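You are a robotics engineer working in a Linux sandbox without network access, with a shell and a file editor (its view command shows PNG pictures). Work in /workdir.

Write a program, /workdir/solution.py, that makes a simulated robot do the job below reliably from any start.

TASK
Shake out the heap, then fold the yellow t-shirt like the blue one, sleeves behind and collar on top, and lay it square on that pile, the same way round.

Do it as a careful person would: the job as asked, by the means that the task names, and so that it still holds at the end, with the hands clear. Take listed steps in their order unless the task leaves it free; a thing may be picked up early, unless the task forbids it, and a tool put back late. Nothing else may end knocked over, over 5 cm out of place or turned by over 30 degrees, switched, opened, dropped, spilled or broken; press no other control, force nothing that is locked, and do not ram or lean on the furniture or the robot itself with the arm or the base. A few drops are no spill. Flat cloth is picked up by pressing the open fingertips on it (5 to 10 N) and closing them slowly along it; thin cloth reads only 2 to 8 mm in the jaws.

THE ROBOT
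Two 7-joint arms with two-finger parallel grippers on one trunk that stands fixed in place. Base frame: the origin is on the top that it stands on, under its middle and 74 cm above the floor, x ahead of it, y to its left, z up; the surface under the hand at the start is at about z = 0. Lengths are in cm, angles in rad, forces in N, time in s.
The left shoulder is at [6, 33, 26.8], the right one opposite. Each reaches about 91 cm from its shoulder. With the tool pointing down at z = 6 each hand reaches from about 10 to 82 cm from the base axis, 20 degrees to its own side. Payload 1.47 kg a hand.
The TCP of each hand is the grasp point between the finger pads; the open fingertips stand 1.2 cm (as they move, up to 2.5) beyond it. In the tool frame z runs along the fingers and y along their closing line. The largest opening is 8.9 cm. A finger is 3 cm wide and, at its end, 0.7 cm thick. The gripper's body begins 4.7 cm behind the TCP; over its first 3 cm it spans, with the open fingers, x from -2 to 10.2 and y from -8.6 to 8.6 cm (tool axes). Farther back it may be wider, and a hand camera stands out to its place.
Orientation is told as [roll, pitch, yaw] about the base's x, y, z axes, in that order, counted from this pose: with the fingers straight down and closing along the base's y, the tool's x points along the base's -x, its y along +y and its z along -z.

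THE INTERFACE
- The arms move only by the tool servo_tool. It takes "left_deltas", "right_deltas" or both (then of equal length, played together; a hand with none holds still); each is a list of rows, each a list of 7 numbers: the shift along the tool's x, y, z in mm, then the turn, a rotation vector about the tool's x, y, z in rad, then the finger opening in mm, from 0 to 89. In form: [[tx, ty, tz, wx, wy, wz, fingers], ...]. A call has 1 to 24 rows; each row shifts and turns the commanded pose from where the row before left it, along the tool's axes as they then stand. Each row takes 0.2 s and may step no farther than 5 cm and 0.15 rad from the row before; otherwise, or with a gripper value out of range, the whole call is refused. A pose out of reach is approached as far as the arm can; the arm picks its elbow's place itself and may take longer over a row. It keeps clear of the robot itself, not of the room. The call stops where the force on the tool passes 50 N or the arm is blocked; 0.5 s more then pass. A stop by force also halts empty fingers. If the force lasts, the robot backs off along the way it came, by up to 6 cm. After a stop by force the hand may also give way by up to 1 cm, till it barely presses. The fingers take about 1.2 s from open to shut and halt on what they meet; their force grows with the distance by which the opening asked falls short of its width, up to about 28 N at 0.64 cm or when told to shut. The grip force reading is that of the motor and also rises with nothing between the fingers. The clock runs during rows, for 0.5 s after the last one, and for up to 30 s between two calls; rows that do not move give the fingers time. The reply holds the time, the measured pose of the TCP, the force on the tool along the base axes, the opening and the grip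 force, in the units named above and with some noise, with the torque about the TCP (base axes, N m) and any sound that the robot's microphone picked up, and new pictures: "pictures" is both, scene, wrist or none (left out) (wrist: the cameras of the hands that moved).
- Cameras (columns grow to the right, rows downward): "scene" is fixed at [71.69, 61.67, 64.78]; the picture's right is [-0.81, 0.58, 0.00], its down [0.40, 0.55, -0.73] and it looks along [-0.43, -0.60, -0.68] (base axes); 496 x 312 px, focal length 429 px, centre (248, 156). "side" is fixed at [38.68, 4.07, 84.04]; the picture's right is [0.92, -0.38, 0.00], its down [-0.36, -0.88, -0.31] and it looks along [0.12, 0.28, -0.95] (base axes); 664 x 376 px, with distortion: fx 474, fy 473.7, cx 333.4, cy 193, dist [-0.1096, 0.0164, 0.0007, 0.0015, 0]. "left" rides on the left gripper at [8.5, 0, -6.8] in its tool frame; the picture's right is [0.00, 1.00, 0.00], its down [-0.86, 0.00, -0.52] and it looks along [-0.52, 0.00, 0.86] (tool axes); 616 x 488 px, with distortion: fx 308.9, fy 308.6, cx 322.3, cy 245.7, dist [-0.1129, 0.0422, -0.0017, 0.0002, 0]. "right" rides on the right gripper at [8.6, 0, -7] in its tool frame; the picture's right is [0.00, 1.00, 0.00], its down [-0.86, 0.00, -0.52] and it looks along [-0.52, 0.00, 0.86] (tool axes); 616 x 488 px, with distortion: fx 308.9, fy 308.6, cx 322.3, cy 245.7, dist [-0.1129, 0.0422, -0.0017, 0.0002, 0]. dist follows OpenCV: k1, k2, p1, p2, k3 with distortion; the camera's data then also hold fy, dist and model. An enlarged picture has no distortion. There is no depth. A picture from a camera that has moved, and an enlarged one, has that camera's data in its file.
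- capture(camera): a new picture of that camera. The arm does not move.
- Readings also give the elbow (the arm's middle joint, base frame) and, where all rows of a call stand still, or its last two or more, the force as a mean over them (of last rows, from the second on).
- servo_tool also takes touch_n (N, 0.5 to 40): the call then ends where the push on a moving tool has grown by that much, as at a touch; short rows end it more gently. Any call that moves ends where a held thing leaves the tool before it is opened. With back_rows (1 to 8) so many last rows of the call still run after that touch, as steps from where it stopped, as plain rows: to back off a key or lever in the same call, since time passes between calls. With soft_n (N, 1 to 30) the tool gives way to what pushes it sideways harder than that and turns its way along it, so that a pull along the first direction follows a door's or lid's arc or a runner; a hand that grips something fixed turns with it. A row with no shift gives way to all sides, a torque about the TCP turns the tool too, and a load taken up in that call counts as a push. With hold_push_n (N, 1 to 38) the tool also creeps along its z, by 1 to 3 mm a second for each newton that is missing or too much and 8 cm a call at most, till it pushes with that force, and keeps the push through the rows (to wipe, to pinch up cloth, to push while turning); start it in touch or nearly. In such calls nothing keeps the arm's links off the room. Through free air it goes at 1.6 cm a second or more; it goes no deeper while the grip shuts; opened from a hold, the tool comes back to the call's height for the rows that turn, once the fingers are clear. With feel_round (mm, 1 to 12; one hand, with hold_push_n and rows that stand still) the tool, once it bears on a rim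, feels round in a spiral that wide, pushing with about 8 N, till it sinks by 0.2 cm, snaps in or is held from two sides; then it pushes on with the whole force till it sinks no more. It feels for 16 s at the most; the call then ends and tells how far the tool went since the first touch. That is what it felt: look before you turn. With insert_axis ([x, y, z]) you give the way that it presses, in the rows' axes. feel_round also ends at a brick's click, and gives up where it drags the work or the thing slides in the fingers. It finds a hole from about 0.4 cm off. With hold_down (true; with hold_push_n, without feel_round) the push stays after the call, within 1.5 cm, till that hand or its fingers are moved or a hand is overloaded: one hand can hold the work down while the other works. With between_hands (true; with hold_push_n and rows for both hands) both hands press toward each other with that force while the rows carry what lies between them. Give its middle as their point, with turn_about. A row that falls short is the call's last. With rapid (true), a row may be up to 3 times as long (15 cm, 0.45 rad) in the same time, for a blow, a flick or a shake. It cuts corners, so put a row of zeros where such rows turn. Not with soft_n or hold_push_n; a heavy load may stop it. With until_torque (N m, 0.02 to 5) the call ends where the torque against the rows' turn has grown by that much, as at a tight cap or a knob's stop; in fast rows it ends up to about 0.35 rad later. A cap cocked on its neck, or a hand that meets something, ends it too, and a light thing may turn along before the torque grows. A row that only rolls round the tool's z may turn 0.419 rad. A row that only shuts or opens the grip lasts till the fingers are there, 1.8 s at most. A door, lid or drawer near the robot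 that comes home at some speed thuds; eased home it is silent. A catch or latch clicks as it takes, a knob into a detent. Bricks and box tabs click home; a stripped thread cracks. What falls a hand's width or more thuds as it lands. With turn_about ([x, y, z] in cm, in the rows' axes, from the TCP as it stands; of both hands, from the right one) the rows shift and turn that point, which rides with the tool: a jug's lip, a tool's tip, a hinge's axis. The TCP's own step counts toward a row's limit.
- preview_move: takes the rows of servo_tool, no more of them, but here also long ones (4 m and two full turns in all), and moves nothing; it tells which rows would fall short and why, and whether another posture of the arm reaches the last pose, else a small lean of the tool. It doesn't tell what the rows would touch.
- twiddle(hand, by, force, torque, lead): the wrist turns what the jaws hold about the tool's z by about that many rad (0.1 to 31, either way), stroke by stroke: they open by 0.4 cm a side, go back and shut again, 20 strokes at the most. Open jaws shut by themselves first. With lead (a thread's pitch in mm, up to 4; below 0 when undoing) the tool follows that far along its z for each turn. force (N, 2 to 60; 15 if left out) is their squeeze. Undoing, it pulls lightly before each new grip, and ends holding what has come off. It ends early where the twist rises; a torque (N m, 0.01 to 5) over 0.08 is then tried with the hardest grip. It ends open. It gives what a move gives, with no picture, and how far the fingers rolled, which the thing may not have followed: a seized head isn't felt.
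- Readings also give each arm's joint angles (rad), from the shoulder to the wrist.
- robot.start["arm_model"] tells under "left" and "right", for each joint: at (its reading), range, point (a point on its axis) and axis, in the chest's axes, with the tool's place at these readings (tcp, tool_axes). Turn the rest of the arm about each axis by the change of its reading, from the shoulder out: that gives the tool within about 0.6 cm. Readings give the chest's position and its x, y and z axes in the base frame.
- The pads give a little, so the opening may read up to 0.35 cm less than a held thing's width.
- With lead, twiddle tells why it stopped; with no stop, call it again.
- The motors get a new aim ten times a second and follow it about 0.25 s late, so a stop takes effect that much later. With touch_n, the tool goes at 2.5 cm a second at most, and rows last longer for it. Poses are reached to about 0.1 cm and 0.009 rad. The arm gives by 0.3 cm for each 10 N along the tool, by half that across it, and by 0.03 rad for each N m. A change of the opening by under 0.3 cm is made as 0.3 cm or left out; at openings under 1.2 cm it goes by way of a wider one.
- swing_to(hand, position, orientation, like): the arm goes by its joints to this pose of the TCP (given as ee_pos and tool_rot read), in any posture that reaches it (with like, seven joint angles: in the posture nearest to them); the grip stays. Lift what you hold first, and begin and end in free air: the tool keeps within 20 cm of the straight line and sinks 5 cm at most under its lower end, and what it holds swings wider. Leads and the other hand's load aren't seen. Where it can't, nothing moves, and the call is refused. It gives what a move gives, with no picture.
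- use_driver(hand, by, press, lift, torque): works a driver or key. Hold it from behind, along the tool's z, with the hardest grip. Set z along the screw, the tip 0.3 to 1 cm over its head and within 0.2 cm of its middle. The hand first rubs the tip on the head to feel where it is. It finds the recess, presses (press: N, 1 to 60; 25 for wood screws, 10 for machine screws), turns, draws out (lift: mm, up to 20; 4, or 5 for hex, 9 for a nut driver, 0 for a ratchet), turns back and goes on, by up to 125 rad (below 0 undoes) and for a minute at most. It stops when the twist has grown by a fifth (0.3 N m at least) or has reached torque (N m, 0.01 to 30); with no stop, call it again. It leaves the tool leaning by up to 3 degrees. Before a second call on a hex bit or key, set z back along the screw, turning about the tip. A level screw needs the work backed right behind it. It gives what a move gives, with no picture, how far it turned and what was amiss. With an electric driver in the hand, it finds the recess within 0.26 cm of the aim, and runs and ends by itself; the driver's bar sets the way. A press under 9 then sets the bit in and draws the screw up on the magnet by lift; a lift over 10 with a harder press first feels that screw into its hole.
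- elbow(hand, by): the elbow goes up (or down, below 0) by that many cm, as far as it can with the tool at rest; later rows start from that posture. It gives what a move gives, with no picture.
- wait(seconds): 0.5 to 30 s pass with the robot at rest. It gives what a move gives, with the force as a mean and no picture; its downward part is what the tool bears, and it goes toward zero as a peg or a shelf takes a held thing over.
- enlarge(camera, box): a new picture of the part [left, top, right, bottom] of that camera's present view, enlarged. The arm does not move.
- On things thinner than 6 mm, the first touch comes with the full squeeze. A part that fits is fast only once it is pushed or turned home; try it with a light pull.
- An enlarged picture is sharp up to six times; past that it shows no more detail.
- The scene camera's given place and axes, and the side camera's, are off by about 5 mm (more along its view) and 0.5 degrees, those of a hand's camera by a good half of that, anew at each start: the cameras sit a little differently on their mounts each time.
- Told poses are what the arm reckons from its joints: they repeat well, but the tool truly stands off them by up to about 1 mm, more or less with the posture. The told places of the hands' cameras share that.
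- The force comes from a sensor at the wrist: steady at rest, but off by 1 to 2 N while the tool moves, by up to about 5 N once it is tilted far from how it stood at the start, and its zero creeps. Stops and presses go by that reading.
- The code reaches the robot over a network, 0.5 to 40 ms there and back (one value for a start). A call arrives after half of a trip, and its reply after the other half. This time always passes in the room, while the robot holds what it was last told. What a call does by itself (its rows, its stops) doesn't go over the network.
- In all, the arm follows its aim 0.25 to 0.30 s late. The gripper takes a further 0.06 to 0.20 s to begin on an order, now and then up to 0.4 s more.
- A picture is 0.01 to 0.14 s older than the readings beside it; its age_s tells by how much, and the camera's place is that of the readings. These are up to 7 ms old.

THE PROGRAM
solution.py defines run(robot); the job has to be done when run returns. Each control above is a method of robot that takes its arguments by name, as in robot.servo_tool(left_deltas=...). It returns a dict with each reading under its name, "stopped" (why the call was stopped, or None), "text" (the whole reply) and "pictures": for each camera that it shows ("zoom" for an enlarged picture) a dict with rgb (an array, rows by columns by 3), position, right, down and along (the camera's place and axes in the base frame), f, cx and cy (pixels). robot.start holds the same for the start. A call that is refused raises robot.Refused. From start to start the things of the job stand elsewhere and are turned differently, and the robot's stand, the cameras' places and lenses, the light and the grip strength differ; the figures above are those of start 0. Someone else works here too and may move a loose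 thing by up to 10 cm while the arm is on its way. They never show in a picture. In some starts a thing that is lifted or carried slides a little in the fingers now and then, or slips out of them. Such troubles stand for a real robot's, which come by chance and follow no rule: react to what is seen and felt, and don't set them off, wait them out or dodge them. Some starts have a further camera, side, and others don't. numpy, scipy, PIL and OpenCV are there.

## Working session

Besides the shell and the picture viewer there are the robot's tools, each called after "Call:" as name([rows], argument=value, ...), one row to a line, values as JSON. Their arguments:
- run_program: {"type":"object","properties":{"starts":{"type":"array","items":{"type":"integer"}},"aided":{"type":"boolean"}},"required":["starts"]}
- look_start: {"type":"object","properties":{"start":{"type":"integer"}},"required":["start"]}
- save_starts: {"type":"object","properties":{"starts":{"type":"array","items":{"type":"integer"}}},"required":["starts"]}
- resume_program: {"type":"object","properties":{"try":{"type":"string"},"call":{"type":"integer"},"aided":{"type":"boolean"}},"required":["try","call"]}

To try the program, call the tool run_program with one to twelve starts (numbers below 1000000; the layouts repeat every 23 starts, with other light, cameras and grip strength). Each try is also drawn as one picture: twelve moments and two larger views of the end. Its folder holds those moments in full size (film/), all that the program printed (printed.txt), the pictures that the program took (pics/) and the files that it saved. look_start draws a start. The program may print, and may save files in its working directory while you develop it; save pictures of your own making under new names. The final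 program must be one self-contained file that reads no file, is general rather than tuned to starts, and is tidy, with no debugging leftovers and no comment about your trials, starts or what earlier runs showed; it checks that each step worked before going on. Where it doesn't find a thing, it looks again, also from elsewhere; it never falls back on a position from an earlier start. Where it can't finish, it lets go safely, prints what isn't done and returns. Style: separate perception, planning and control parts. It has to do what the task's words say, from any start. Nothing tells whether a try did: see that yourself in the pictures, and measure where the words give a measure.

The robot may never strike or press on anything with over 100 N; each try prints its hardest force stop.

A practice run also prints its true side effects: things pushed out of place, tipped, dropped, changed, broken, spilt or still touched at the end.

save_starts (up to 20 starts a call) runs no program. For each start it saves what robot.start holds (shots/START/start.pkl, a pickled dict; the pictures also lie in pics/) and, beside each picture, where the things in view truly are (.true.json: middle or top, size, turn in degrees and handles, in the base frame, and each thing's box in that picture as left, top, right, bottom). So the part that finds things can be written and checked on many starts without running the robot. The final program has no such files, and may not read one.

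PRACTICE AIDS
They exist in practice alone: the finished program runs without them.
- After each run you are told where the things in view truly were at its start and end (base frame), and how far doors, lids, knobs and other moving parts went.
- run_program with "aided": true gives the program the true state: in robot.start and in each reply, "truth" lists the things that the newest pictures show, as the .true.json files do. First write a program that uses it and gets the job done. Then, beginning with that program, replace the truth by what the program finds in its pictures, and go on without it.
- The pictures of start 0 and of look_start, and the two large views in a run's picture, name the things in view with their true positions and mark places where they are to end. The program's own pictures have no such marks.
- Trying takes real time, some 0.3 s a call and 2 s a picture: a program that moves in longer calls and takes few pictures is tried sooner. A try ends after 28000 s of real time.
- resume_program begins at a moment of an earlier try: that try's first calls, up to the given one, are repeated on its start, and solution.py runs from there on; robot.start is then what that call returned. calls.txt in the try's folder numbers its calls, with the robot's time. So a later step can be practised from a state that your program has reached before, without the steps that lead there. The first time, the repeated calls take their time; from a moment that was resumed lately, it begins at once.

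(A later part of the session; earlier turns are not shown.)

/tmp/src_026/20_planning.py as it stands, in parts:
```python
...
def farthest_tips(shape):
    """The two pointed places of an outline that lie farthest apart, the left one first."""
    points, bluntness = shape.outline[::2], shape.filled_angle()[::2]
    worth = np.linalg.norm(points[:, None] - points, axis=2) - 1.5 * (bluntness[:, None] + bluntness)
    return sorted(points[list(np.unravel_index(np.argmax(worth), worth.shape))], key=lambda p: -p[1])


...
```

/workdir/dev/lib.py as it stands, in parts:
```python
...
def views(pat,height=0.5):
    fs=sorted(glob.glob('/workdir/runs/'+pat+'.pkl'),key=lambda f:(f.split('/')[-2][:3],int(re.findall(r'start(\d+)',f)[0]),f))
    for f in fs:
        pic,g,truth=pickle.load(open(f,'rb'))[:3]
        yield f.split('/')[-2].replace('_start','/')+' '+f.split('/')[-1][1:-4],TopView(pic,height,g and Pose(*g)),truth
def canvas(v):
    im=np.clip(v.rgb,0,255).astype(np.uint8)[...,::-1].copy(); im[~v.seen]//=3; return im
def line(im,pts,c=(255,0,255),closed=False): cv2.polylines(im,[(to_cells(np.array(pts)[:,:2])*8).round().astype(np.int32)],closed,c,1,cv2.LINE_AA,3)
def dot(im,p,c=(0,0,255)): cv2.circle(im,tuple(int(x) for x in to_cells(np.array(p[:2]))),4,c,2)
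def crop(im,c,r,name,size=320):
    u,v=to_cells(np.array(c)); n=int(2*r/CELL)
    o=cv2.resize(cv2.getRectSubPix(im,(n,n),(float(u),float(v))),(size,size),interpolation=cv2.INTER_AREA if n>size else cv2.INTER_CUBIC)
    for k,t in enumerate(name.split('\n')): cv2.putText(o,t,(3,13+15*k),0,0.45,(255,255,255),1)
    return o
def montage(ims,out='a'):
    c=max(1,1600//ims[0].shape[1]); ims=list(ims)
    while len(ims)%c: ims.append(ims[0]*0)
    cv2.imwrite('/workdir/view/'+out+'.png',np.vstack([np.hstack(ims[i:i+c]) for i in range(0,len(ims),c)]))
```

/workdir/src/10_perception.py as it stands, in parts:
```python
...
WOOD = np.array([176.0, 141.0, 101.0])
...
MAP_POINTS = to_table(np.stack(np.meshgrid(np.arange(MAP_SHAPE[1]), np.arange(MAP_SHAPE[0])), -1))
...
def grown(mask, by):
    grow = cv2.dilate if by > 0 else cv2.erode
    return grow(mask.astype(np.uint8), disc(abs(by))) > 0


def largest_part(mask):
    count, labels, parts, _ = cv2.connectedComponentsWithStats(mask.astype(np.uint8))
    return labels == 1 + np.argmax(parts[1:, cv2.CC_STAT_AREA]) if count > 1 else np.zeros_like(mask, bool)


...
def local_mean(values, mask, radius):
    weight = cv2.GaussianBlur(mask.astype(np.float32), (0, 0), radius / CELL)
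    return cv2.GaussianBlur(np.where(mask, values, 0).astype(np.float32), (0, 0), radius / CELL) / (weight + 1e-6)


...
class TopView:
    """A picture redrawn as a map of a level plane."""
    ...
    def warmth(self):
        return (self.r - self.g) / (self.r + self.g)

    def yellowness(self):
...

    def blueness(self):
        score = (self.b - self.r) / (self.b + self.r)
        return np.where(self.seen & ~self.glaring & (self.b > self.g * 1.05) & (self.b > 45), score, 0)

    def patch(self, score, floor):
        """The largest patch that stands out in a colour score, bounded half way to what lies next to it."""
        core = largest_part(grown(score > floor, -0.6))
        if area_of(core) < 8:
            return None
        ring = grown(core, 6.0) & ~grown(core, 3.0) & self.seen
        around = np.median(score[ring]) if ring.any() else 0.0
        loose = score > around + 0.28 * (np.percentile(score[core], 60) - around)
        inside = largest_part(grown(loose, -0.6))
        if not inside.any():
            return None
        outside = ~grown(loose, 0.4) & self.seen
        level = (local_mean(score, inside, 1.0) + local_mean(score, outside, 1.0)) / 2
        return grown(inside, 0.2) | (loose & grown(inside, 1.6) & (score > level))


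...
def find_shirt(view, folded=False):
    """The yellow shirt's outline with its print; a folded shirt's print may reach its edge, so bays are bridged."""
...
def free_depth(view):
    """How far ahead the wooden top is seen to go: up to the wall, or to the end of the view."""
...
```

View /workdir/view/a.png

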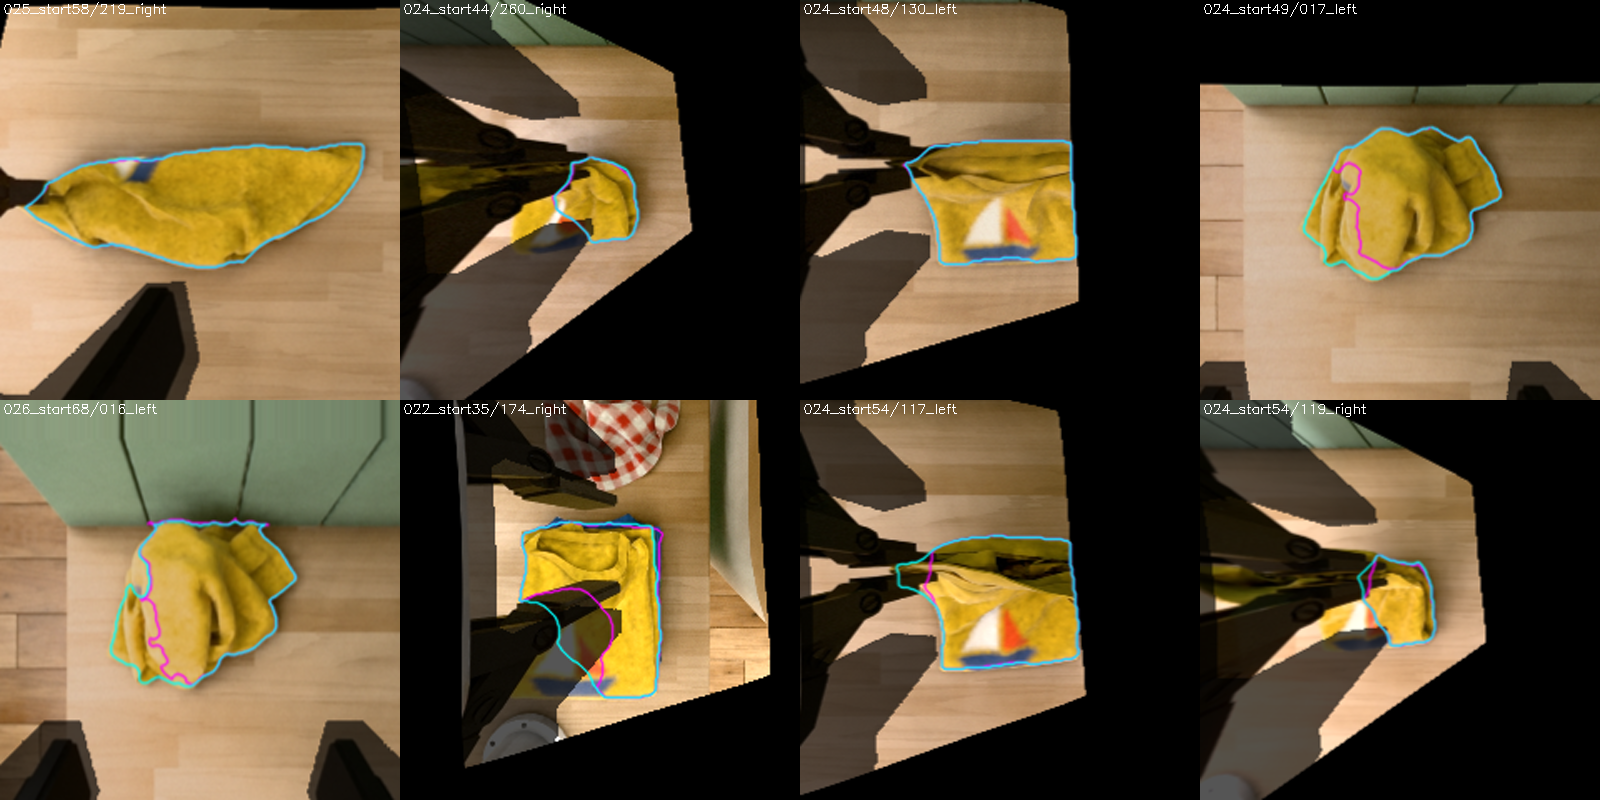

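```bash
cd /workdir && cat > dev/heaps.py <<'E'
import sys; sys.path.insert(0,'/workdir/dev')
from lib import *
ims=[]
for pat in sys.argv[1:]:
  for name,v,t in views(pat+'/v01_look',1.0):
    s=find_shirt(v); im=canvas(v); line(im,s.outline)
    for p in farthest_tips(s): dot(im,p)
    ims.append(crop(im,s.centre,16,name[:7]+'%.0f'%s.area,200))
montage(ims)
E
python3 dev/heaps.py '026_*' '025_*' '024_*' '023_*' '022_*'
```

```text
(no output)
```

View /workdir/view/a.png

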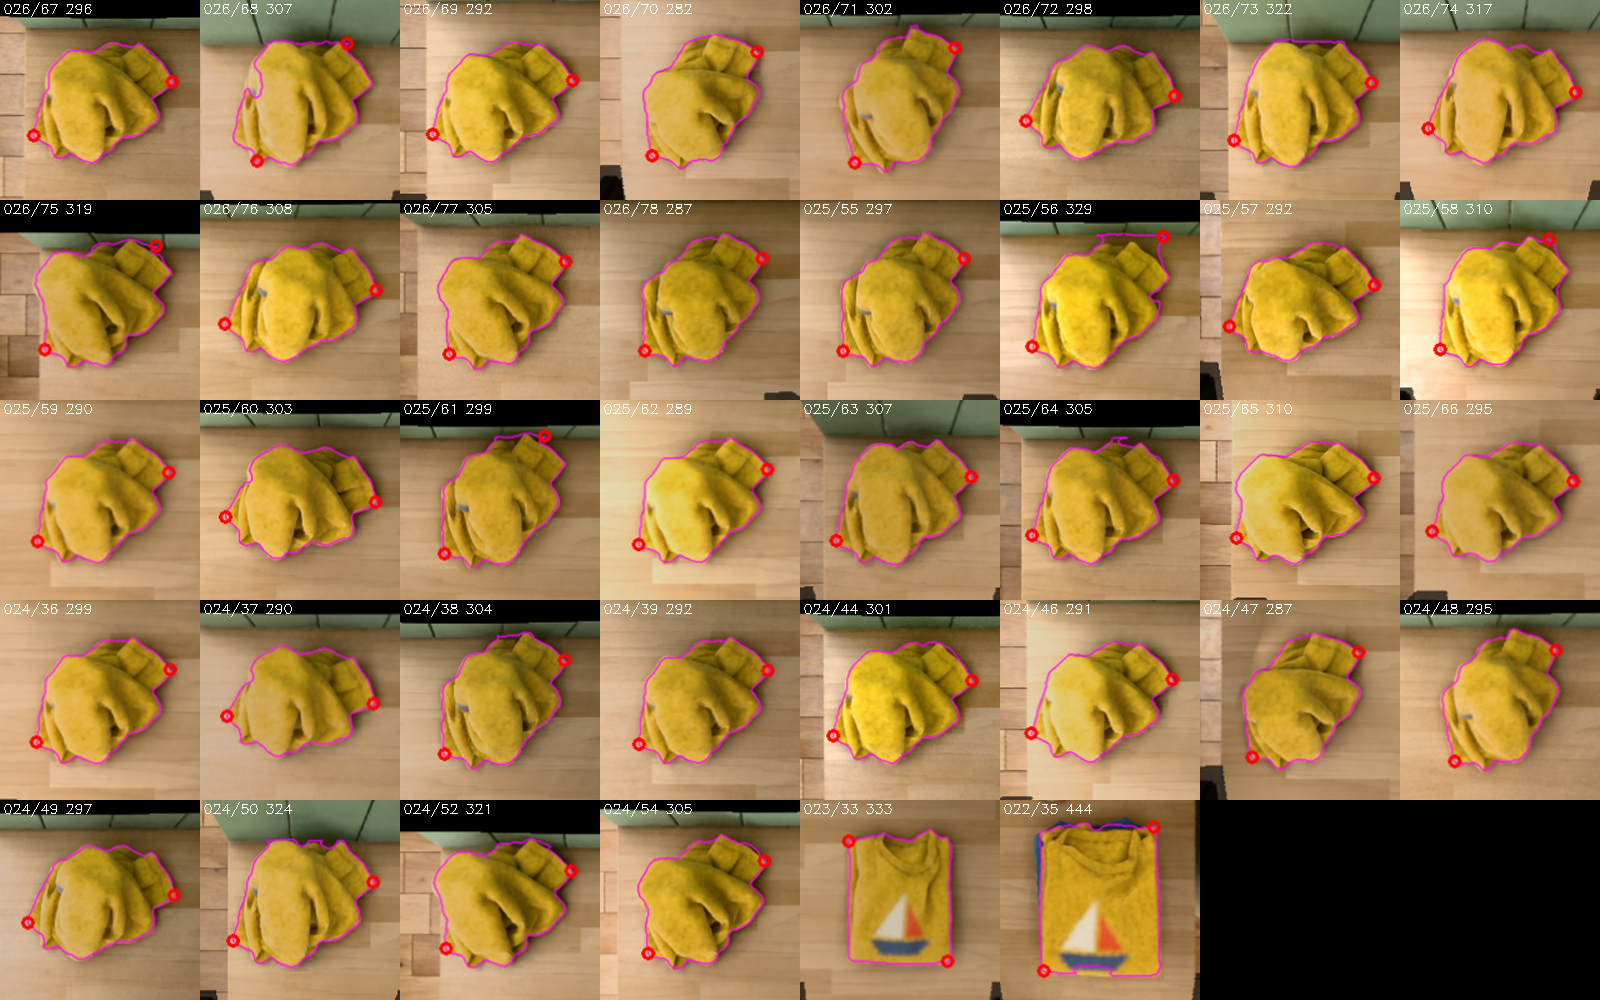

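```bash
cd /workdir && python3 - <<'E'
p='src/10_perception.py'; s=open(p).read()
a=s.index('    def yellowness'); b=s.index('    def blueness')
s=s[:a]+'''    def yellowness(self):
        """How much less blue there is than in the wood, where the colour is neither green nor red."""
        score = (self.g * WOOD[2] / WOOD[1] - self.b) / (self.r + self.g + self.b + 250)
        return np.where(self.seen & ((self.warmth() > 0.012) | self.glaring) & (self.warmth() < 0.24), score, 0)

'''+s[b:]
open(p,'w').write(s)
E
python3 dev/heaps.py '026_*' '025_*' '024_*' '023_*' '022_*'; python3 dev/regress.py '026_*' '025_*'
```

```text
/workdir/runs/025_start56 007_right ValueError('operands could not be broadcast together with shapes (6,) (9,) ')
/workdir/runs/025_start56 014_right ValueError('operands could not be broadcast together with shapes (6,) (9,) ')
/workdir/runs/025_start56 161_right ValueError('operands could not be broadcast together with shapes (6,) (9,) ')
wall 24 [0.  0.2 0.2 0.2] bias [0.]
pile 124 [0.06 0.18 0.23 0.78] bias [ 0.   -0.   -0.01 -0.03  0.    0.  ]
shirt 229 [  0.2    1.97  48.82 103.2 ] bias [ 0.   -0.01  0.    0.    0.07  0.  ]
packet 84 [ 0.17  1.31 10.37 19.92] bias [ 0.04 -0.03 -0.01 -0.   -0.01  0.   -0.11  0.    0.  ]
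025_start57 137_left shirt 103.2 3
025_start65 140_left shirt 101.5 1
025_start56 066_left shirt 49.2 3
025_start56 099_left shirt 47.8 3
025_start56 085_left shirt 31.6 1
025_start58 016_left shirt 28.0 1
025_start56 036_left shirt 24.6 1
025_start56 053_left shirt 23.3 1
026_start78 074_left shirt 23.0 1
026_start78 037_left shirt 22.2 1
025_start56 017_left shirt 21.8 1
025_start56 125_left shirt 20.4 1
025_start56 168_left packet 19.9 2
026_start78 017_left shirt 12.0 1
```

View /workdir/view/a.png

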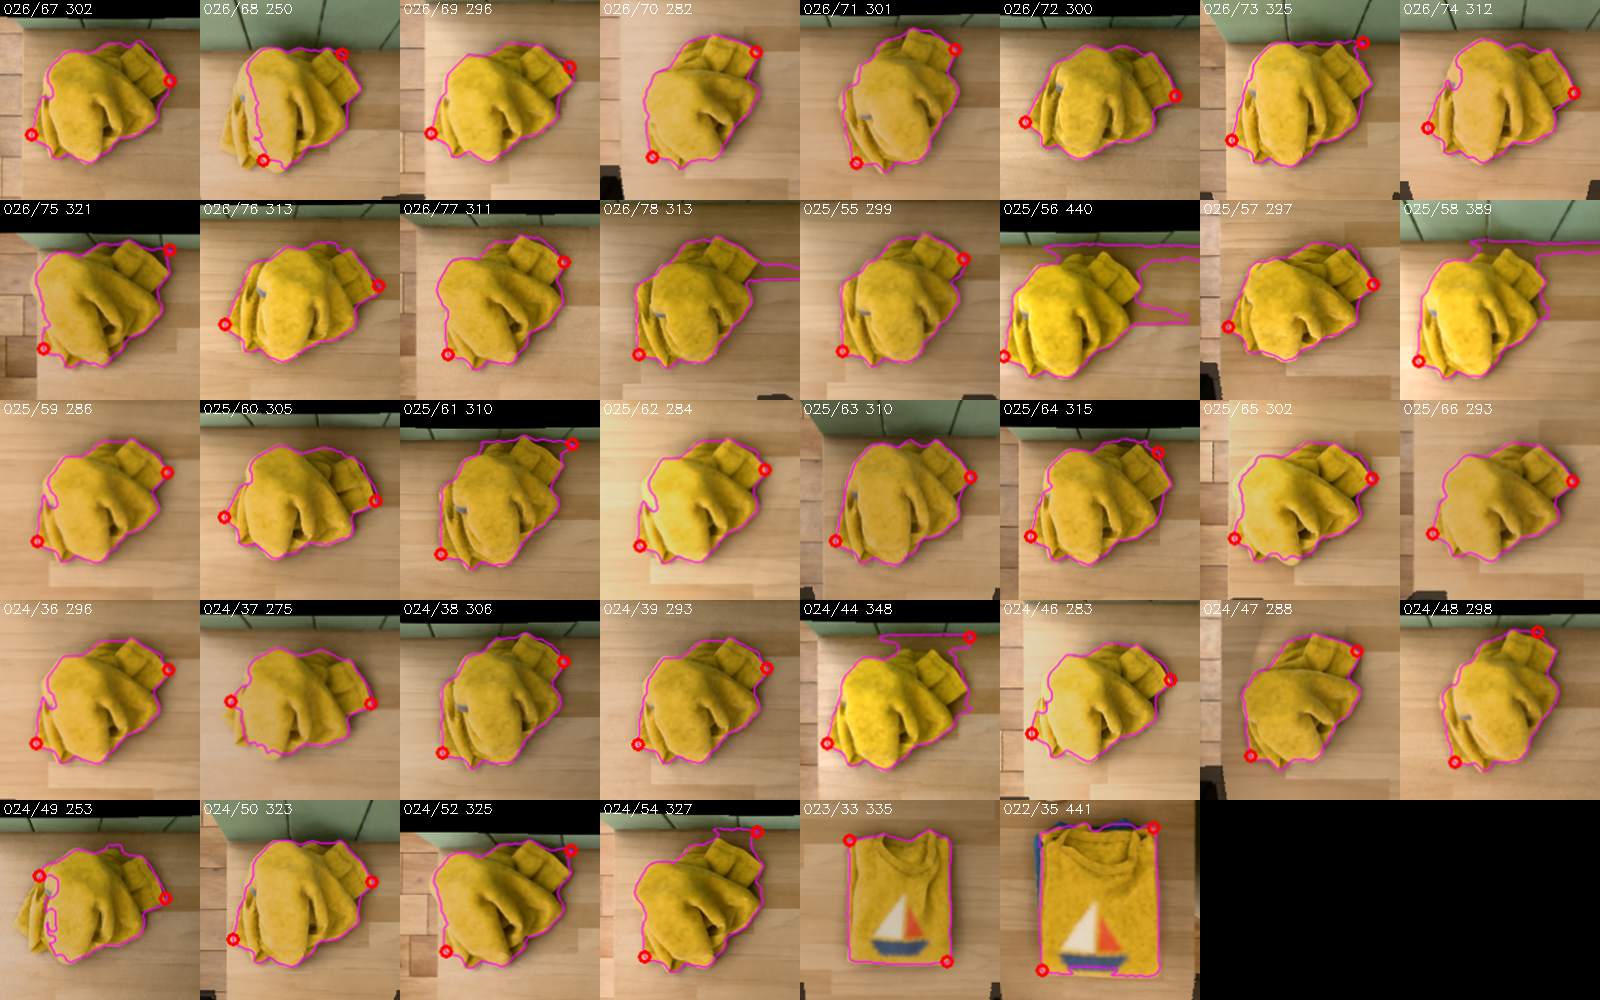

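```bash
cd /workdir && python3 - <<'E'
p='src/10_perception.py'; s=open(p).read()
a=s.index('    def yellowness'); b=s.index('    def blueness')
s=s[:a]+'''    def yellowness(self):
        score = (self.g - self.b - 1.1 * np.maximum(self.r - self.g, 0)) / (self.r + self.g + self.b + 250)
        return np.where(self.seen & ((self.warmth() > 0.012) | self.glaring), score, 0)

'''+s[b:]
open(p,'w').write(s)
E
cat > dev/scat.py <<'E'
import sys; sys.path.insert(0,'/workdir/dev')
from lib import *
H={k:np.zeros((300,300)) for k in 'STW'}
for pat in sys.argv[1:]:
  for name,v,t in views(pat+'/v01_look',1.0):
    s=find_shirt(v); wall=free_depth(TopView(v.picture,0.,v.gripper))
    X=MAP_POINTS[...,0]
    core=grown(grown(s.mask,-1.5),1.5)
    sets={'S':grown(core,-0.8)&(X<wall-3),'T':grown(s.mask,8)&~grown(s.mask,0.6)&(X<wall-2.5)&v.seen,'W':grown(s.mask,8)&~grown(core,1.2)&(X>wall-2.5)&(X<wall+3)&v.seen}
    tot=v.r+v.g+v.b+250
    for k,m in sets.items():
        m=m&~v.glaring
        H[k]+=np.histogram2d(((v.g-v.b)/tot)[m],((v.r-v.g)/tot)[m],300,[[-0.02,0.24],[-0.06,0.2]])[0]
im=np.dstack([np.clip(np.log1p(H[k])/6,0,1) for k in 'WTS'])[::-1]
im=cv2.resize((im*255).astype(np.uint8),(900,900),interpolation=cv2.INTER_NEAREST)
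px=lambda x,y:(int((x+0.06)/0.26*900),int((0.24-y)/0.26*900))
for x in np.arange(-0.04,0.2,0.02): cv2.line(im,px(x,-0.02),px(x,0.24),(60,60,60)); cv2.putText(im,'%.2f'%x,px(x,-0.015),0,0.4,(255,255,255))
for y in np.arange(0,0.24,0.02): cv2.line(im,px(-0.06,y),px(0.2,y),(60,60,60)); cv2.putText(im,'%.2f'%y,px(-0.06,y),0,0.4,(255,255,255))
cv2.line(im,px(0,0.035),px(0.15,0.2),(255,255,255))
cv2.imwrite('/workdir/view/a.png',im)
E
python3 dev/scat.py '026_*' '025_*' '024_*'
```

```text
(no output)
```

View /workdir/view/a.png

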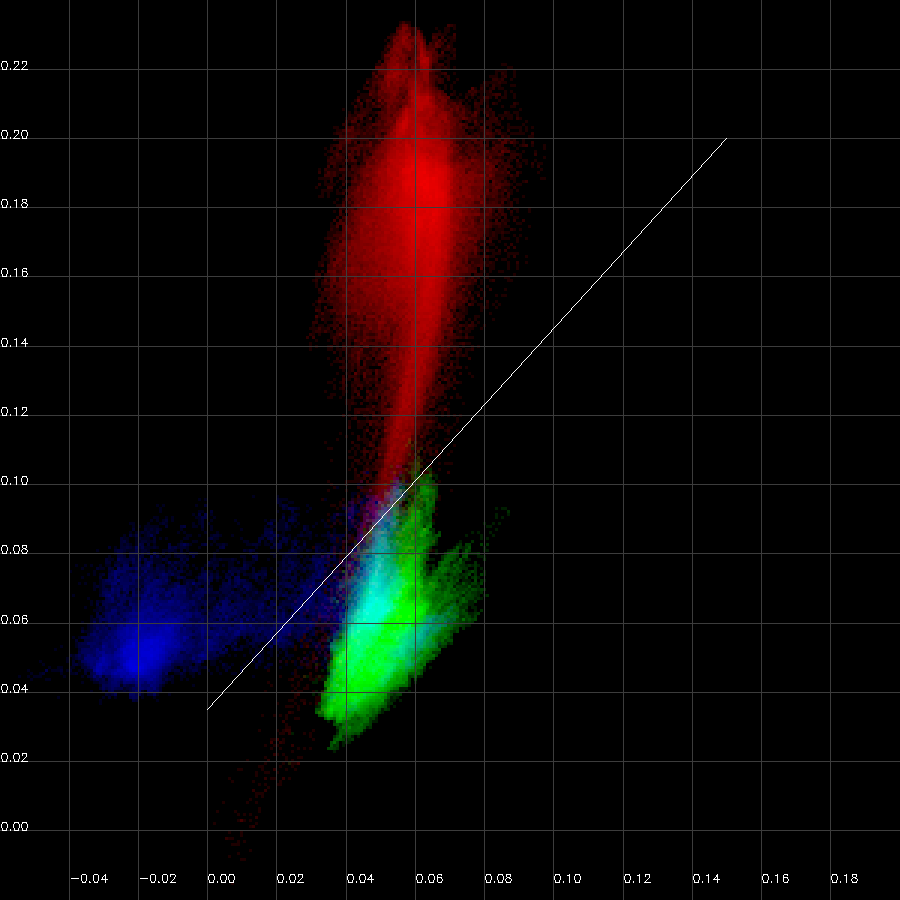

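```bash
cd /workdir && python3 - <<'E'
p='src/10_perception.py'; s=open(p).read()
a=s.index('    def yellowness'); b=s.index('    def blueness')
s=s[:a]+'''    def yellowness(self):
        total = self.r + self.g + self.b + 250
        score = (self.g - self.b) / total - 1.1 * np.maximum((self.r - self.g) / total, 0.053)
        return np.where(self.seen & ((self.warmth() > 0.012) | self.glaring), score, 0)

'''+s[b:]
open(p,'w').write(s)
E
python3 dev/heaps.py '026_*' '025_*' '024_*' '023_*' '022_*'; python3 dev/regress.py '026_*' '025_*'
```

```text
wall 24 [0.  0.2 0.2 0.2] bias [0.]
pile 127 [0.06 0.18 0.23 0.78] bias [ 0.   -0.   -0.01 -0.03  0.    0.  ]
shirt 229 [0.08 0.35 2.18 3.4 ] bias [0.   0.   0.   0.   0.02 0.  ]
packet 84 [0.07 0.2  4.8  6.16] bias [ 0.    0.    0.    0.    0.    0.   -0.04  0.    0.  ]
025_start58 219_right packet 6.2 8
026_start72 187_right packet 4.5 2
026_start68 016_left shirt 3.4 3
026_start72 079_left shirt 2.2 4
026_start72 258_left shirt 2.2 4
026_start72 058_left shirt 2.1 4
026_start72 223_left shirt 1.4 4
026_start72 038_left shirt 1.4 4
026_start72 131_left shirt 1.4 4
026_start72 241_left shirt 1.2 4
025_start56 017_left shirt 1.2 2
025_start64 017_left shirt 0.8 2
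026_start72 151_left shirt 0.8 4
025_start57 208_left shirt 0.8 4
```

View /workdir/view/a.png

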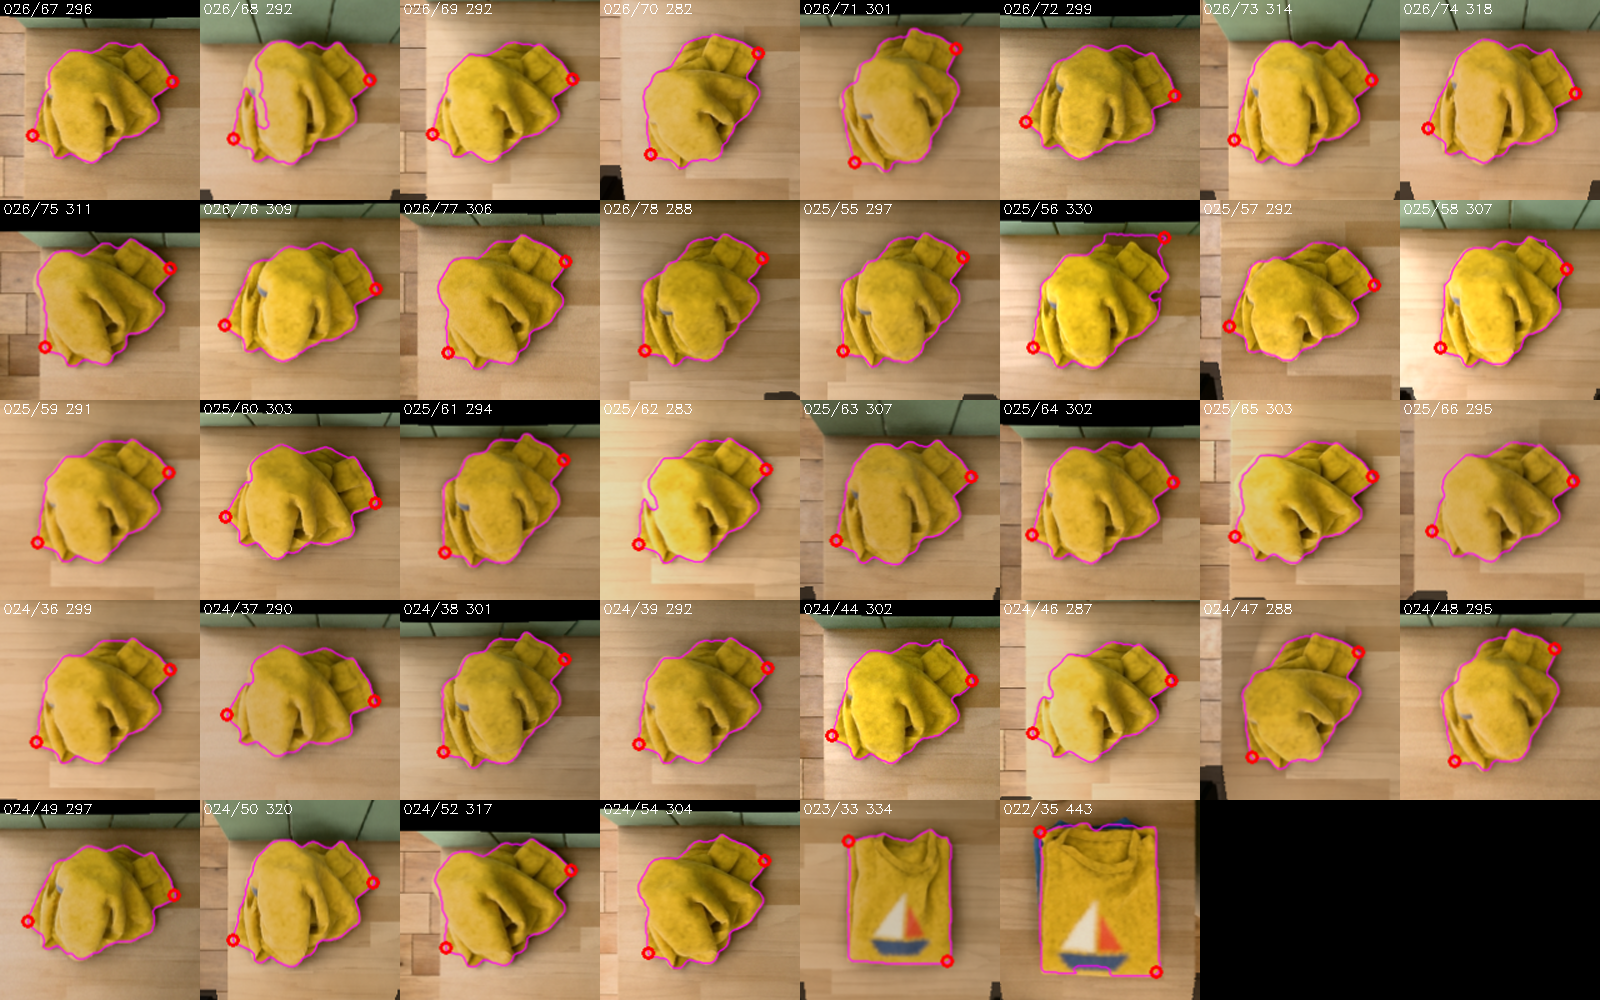

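```bash
cd /workdir && cp src/10_perception.py /tmp/p_before_local.py && python3 - <<'E'
p='src/10_perception.py'; s=open(p).read()
old=s[s.index("        ring = grown(core, 6.0)"):s.index("        inside = largest_part(grown(loose")]
new='''        around = local_mean(score, grown(core, 5.0) & ~grown(core, 2.0) & (score != 0), 2.5)
        loose = grown(core, 6.0) & (score > around + 0.3 * (local_mean(score, core, 2.5) - around))
'''
open(p,'w').write(s.replace(old,new))
E
python3 dev/heaps.py '026_*' '025_*' '024_*' '023_*' '022_*'; python3 dev/regress.py '026_*' '025_*'
```

```text
wall 24 [0.  0.2 0.2 0.2] bias [0.]
pile 127 [0.06 0.18 0.23 0.78] bias [ 0.   -0.   -0.01 -0.03  0.    0.  ]
shirt 229 [0.08 0.69 3.37 9.55] bias [0.   0.   0.   0.   0.02 0.  ]
packet 84 [0.11 0.27 3.12 4.52] bias [ 0.    0.    0.    0.    0.    0.   -0.09  0.    0.  ]
026_start68 031_left shirt 9.6 3
026_start74 016_left shirt 4.6 3
026_start72 187_right packet 4.5 2
025_start58 133_left shirt 3.4 1
026_start75 031_left shirt 3.3 0
026_start68 029_left shirt 3.3 4
026_start74 013_left shirt 3.3 3
025_start58 219_right packet 2.8 8
026_start68 013_left shirt 2.3 3
026_start72 079_left shirt 2.2 4
026_start72 258_left shirt 2.2 4
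026_start72 058_left shirt 2.1 4
025_start63 067_left shirt 2.1 3
026_start71 017_left shirt 2.1 4
```

View /workdir/view/a.png

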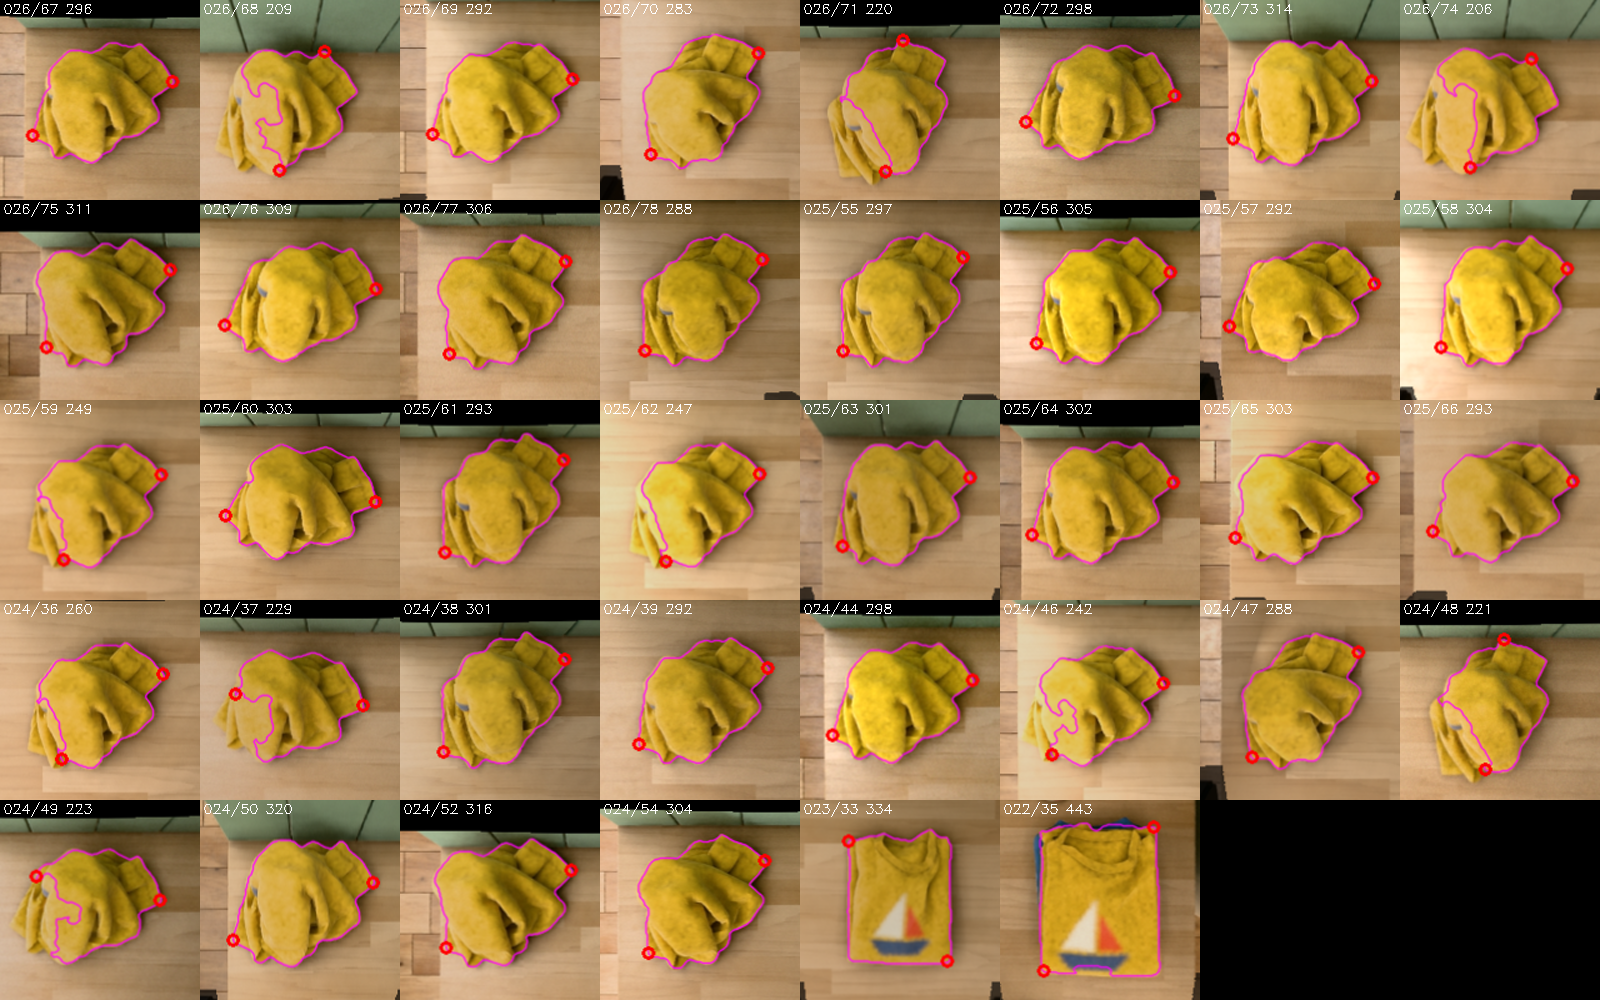

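```bash
cd /workdir && cp /tmp/p_before_local.py src/10_perception.py && python3 - <<'E'
p='src/10_perception.py'; s=open(p).read()
old=s[s.index("        loose = score > around + 0.28"):s.index("        inside = largest_part(grown(loose")]
new='''        rough = largest_part(grown(score > around + 0.28 * (np.percentile(score[core], 60) - around), -0.6))
        around = local_mean(score, grown(rough, 5.0) & ~grown(rough, 1.4) & (score != 0), 2.5)
        loose = grown(rough, 4.0) & (score > around + 0.3 * (local_mean(score, rough, 2.5) - around))
'''
open(p,'w').write(s.replace(old,new))
E
python3 dev/heaps.py '026_*' '025_*' '024_*' '023_*' '022_*'; python3 dev/regress.py '026_*' '025_*'
```

```text
wall 24 [0.  0.2 0.2 0.2] bias [0.]
pile 127 [0.06 0.18 0.23 0.78] bias [ 0.   -0.   -0.01 -0.03  0.    0.  ]
shirt 229 [0.08 0.36 2.19 3.6 ] bias [0.   0.   0.   0.   0.02 0.  ]
packet 84 [0.15 0.25 3.12 4.52] bias [-0.    0.    0.    0.    0.    0.   -0.12  0.    0.  ]
026_start72 187_right packet 4.5 2
026_start68 016_left shirt 3.6 3
025_start58 219_right packet 2.8 8
026_start72 079_left shirt 2.2 4
026_start72 258_left shirt 2.2 4
026_start72 058_left shirt 2.1 4
025_start58 133_left shirt 1.7 1
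026_start72 223_left shirt 1.4 4
026_start72 038_left shirt 1.4 4
026_start72 131_left shirt 1.4 4
026_start72 241_left shirt 1.2 4
025_start65 140_left shirt 1.2 4
025_start64 017_left shirt 0.8 2
026_start72 151_left shirt 0.8 4
```

View /workdir/view/a.png

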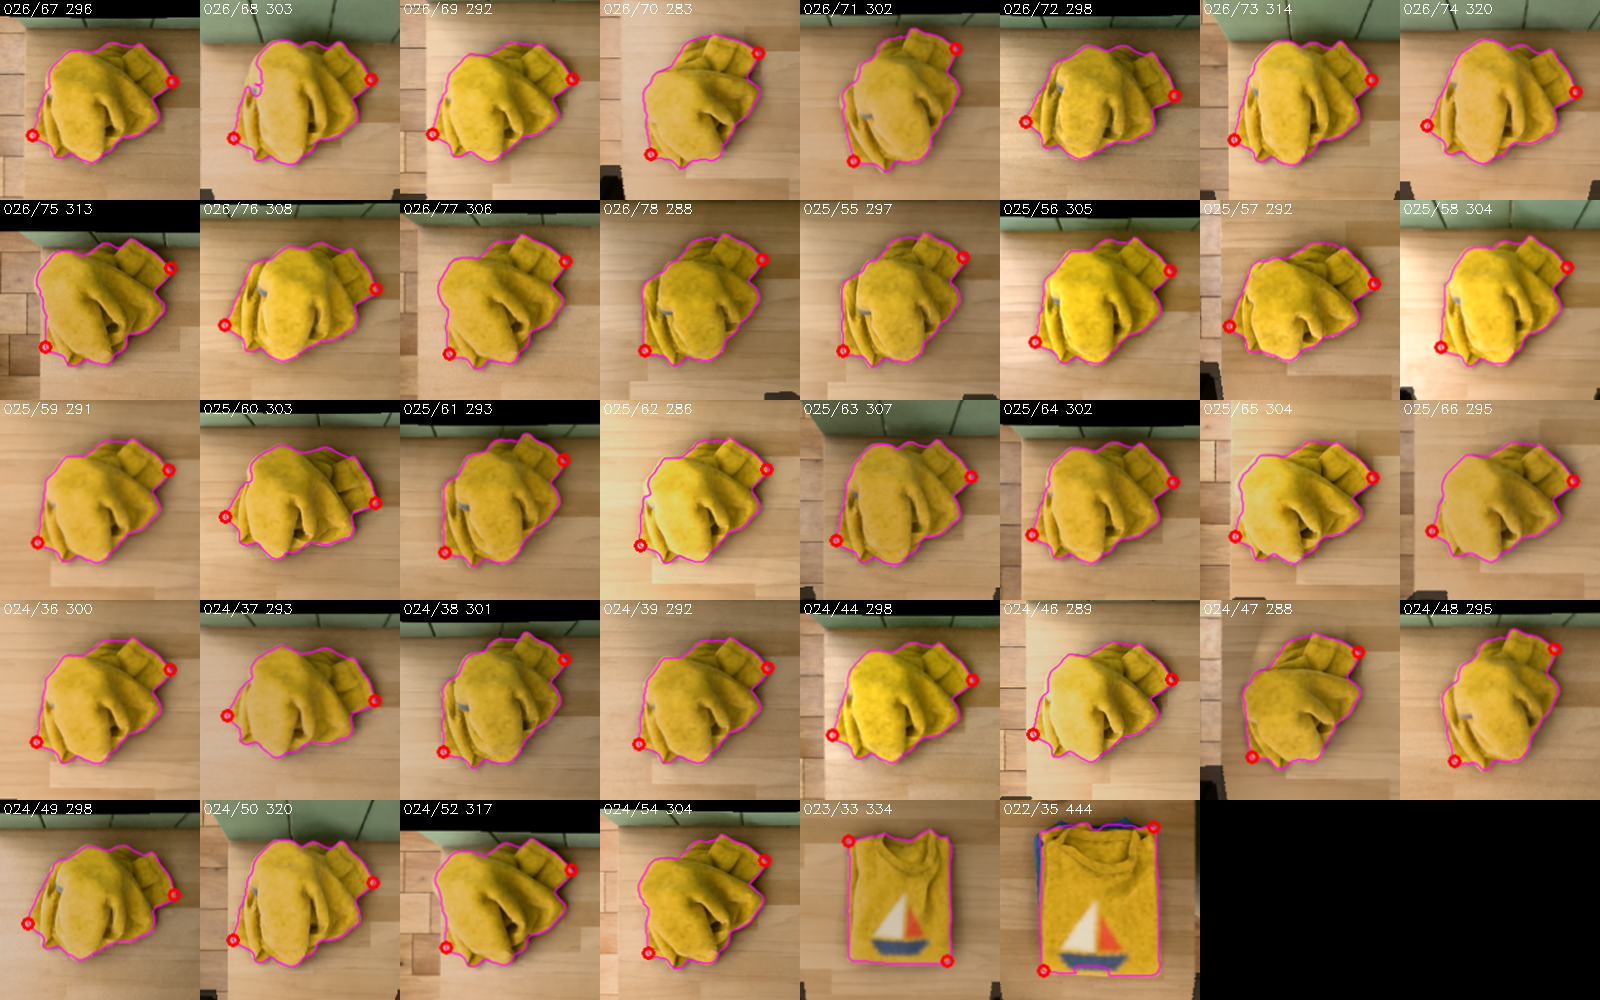

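```bash
cd /workdir && python3 dev/stress.py '026_start6[8]' '026_start7[0126]' '025_start5[6]' '025_start62' | cut -c1-200 | head -22; python3 dev/zoom.py 400 32 026/68/2 026/68/3 026/68/4 026/68/5 026/71/2 026/71/3 026/71/4 026/71/5 026/77/3 026/77/4 026/78/3 026/78/4; grep "== look [3-6] " runs/026_start{68,71}/log.txt | cut -c1-170
```

```text
(0.045, 0.84, 150) wall med 0.00 max 0.0 n>1: 0/7 | pile med 0.05 max 0.5 n>1: 0/37 | shirt med 0.01 max 3.8 n>1: 1/61 | packet med 0.04 max 0.2 n>1: 0/18
(0.045, 0.7, 150) wall med 0.00 max 0.0 n>1: 0/7 | pile med 0.05 max 0.5 n>1: 0/37 | shirt med 0.01 max 0.1 n>1: 0/61 | packet med 0.04 max 0.2 n>1: 0/18
(0.175, 0.6, 120) wall med 0.00 max 0.0 n>1: 0/7 | pile med 0.00 max 0.2 n>1: 0/37 | shirt med 0.01 max 3.6 n>1: 1/61 | packet med 0.01 max 0.3 n>1: 0/18
(0.175, 0.74, 120) wall med 0.00 max 0.0 n>1: 0/7 | pile med 0.00 max 0.2 n>1: 0/37 | shirt med 0.01 max 3.6 n>1: 1/61 | packet med 0.01 max 0.2 n>1: 0/18
(0.125, 0.53, 60) wall med 0.00 max 0.0 n>1: 0/7 | pile med 0.02 max 0.2 n>1: 0/37 | shirt med 0.01 max 0.2 n>1: 0/61 | packet med 0.03 max 0.2 n>1: 0/18
(0.09, 0.88, 150) wall med 0.00 max 0.2 n>1: 0/7 | pile med 0.03 max 0.5 n>1: 0/37 | shirt med 0.02 max 3.8 n>1: 1/61 | packet med 0.04 max 0.2 n>1: 0/18
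(0.1, 0.74, 205) wall med 0.00 max 0.2 n>1: 0/7 | pile med 0.03 max 0.2 n>1: 0/37 | shirt med 0.15 max 10.6 n>1: 6/61 | packet med 0.10 max 0.4 n>1: 0/18
(0.06, 0.8, 205) wall med 0.00 max 0.2 n>1: 0/7 | pile med 0.03 max 0.5 n>1: 0/37 | shirt med 0.13 max 2.2 n>1: 5/61 | packet med 0.08 max 0.4 n>1: 0/18
(0.16, 0.66, 180) wall med 0.00 max 0.2 n>1: 0/7 | pile med 0.02 max 0.2 n>1: 0/37 | shirt med 0.12 max 1.1 n>1: 1/61 | packet med 0.10 max 0.4 n>1: 0/18
(0.07, 0.75, 65) wall med 0.00 max 0.0 n>1: 0/7 | pile med 0.00 max 0.2 n>1: 0/37 | shirt med 0.01 max 3.8 n>1: 1/61 | packet med 0.01 max 0.2 n>1: 0/18
start56 017_left shirt (0.1, 0.74, 205) 10.6 1
start68 016_left shirt (0.045, 0.84, 150) 3.8 3
start68 016_left shirt (0.09, 0.88, 150) 3.8 3
start68 016_left shirt (0.1, 0.74, 205) 3.8 3
start68 016_left shirt (0.07, 0.75, 65) 3.8 3
start68 016_left shirt (0.175, 0.6, 120) 3.6 3
start68 016_left shirt (0.175, 0.74, 120) 3.6 3
start62 014_left shirt (0.1, 0.74, 205) 2.2 3
start62 014_left shirt (0.06, 0.8, 205) 2.2 3
start76 017_left shirt (0.1, 0.74, 205) 2.2 3
start68 031_left shirt (0.1, 0.74, 205) 2.0 3
start68 031_left shirt (0.06, 0.8, 205) 2.0 3
runs/026_start68/log.txt:== look 3 top None area 939.44 print 6.72 w 31.28 l 27.87 m 0.74 rise [0.98, -0.18] hem [33.7, 9.36]
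runs/026_start68/log.txt:== look 4 top None area 1198.76 print 0.16 w 31.63 l 36.42 m 2.47 rise [-0.97, 0.26] hem [53.76, -3.65]
runs/026_start68/log.txt:== look 5 top None area 1082.2 print 0.0 w 31.83 l 32.43 m 0.37 rise [1.0, 0.03] hem [28.68, -2.6]
runs/026_start68/log.txt:== look 6 top None area 1349.2 print 0.0 w 31.31 l 41.77 m 1.44 rise [-1.0, 0.07] hem [58.56, -3.02]
runs/026_start71/log.txt:== look 3 top None area 1011.36 print 12.08 w 31.83 l 28.97 m 0.61 rise [1.0, -0.04] hem [27.72, 3.17]
runs/026_start71/log.txt:== look 4 top None area 1186.8 print 0.0 w 38.37 l 36.35 m 4.08 rise [-0.4, 0.92] hem [41.87, -14.09]
runs/026_start71/log.txt:== look 5 top None area 1095.64 print 0.0 w 31.93 l 31.49 m 0.44 rise [1.0, 0.03] hem [29.04, -2.24]
runs/026_start71/log.txt:== look 6 top None area 1419.68 print 0.0 w 31.44 l 43.82 m 1.64 rise [-1.0, 0.03] hem [59.12, -2.85]
```

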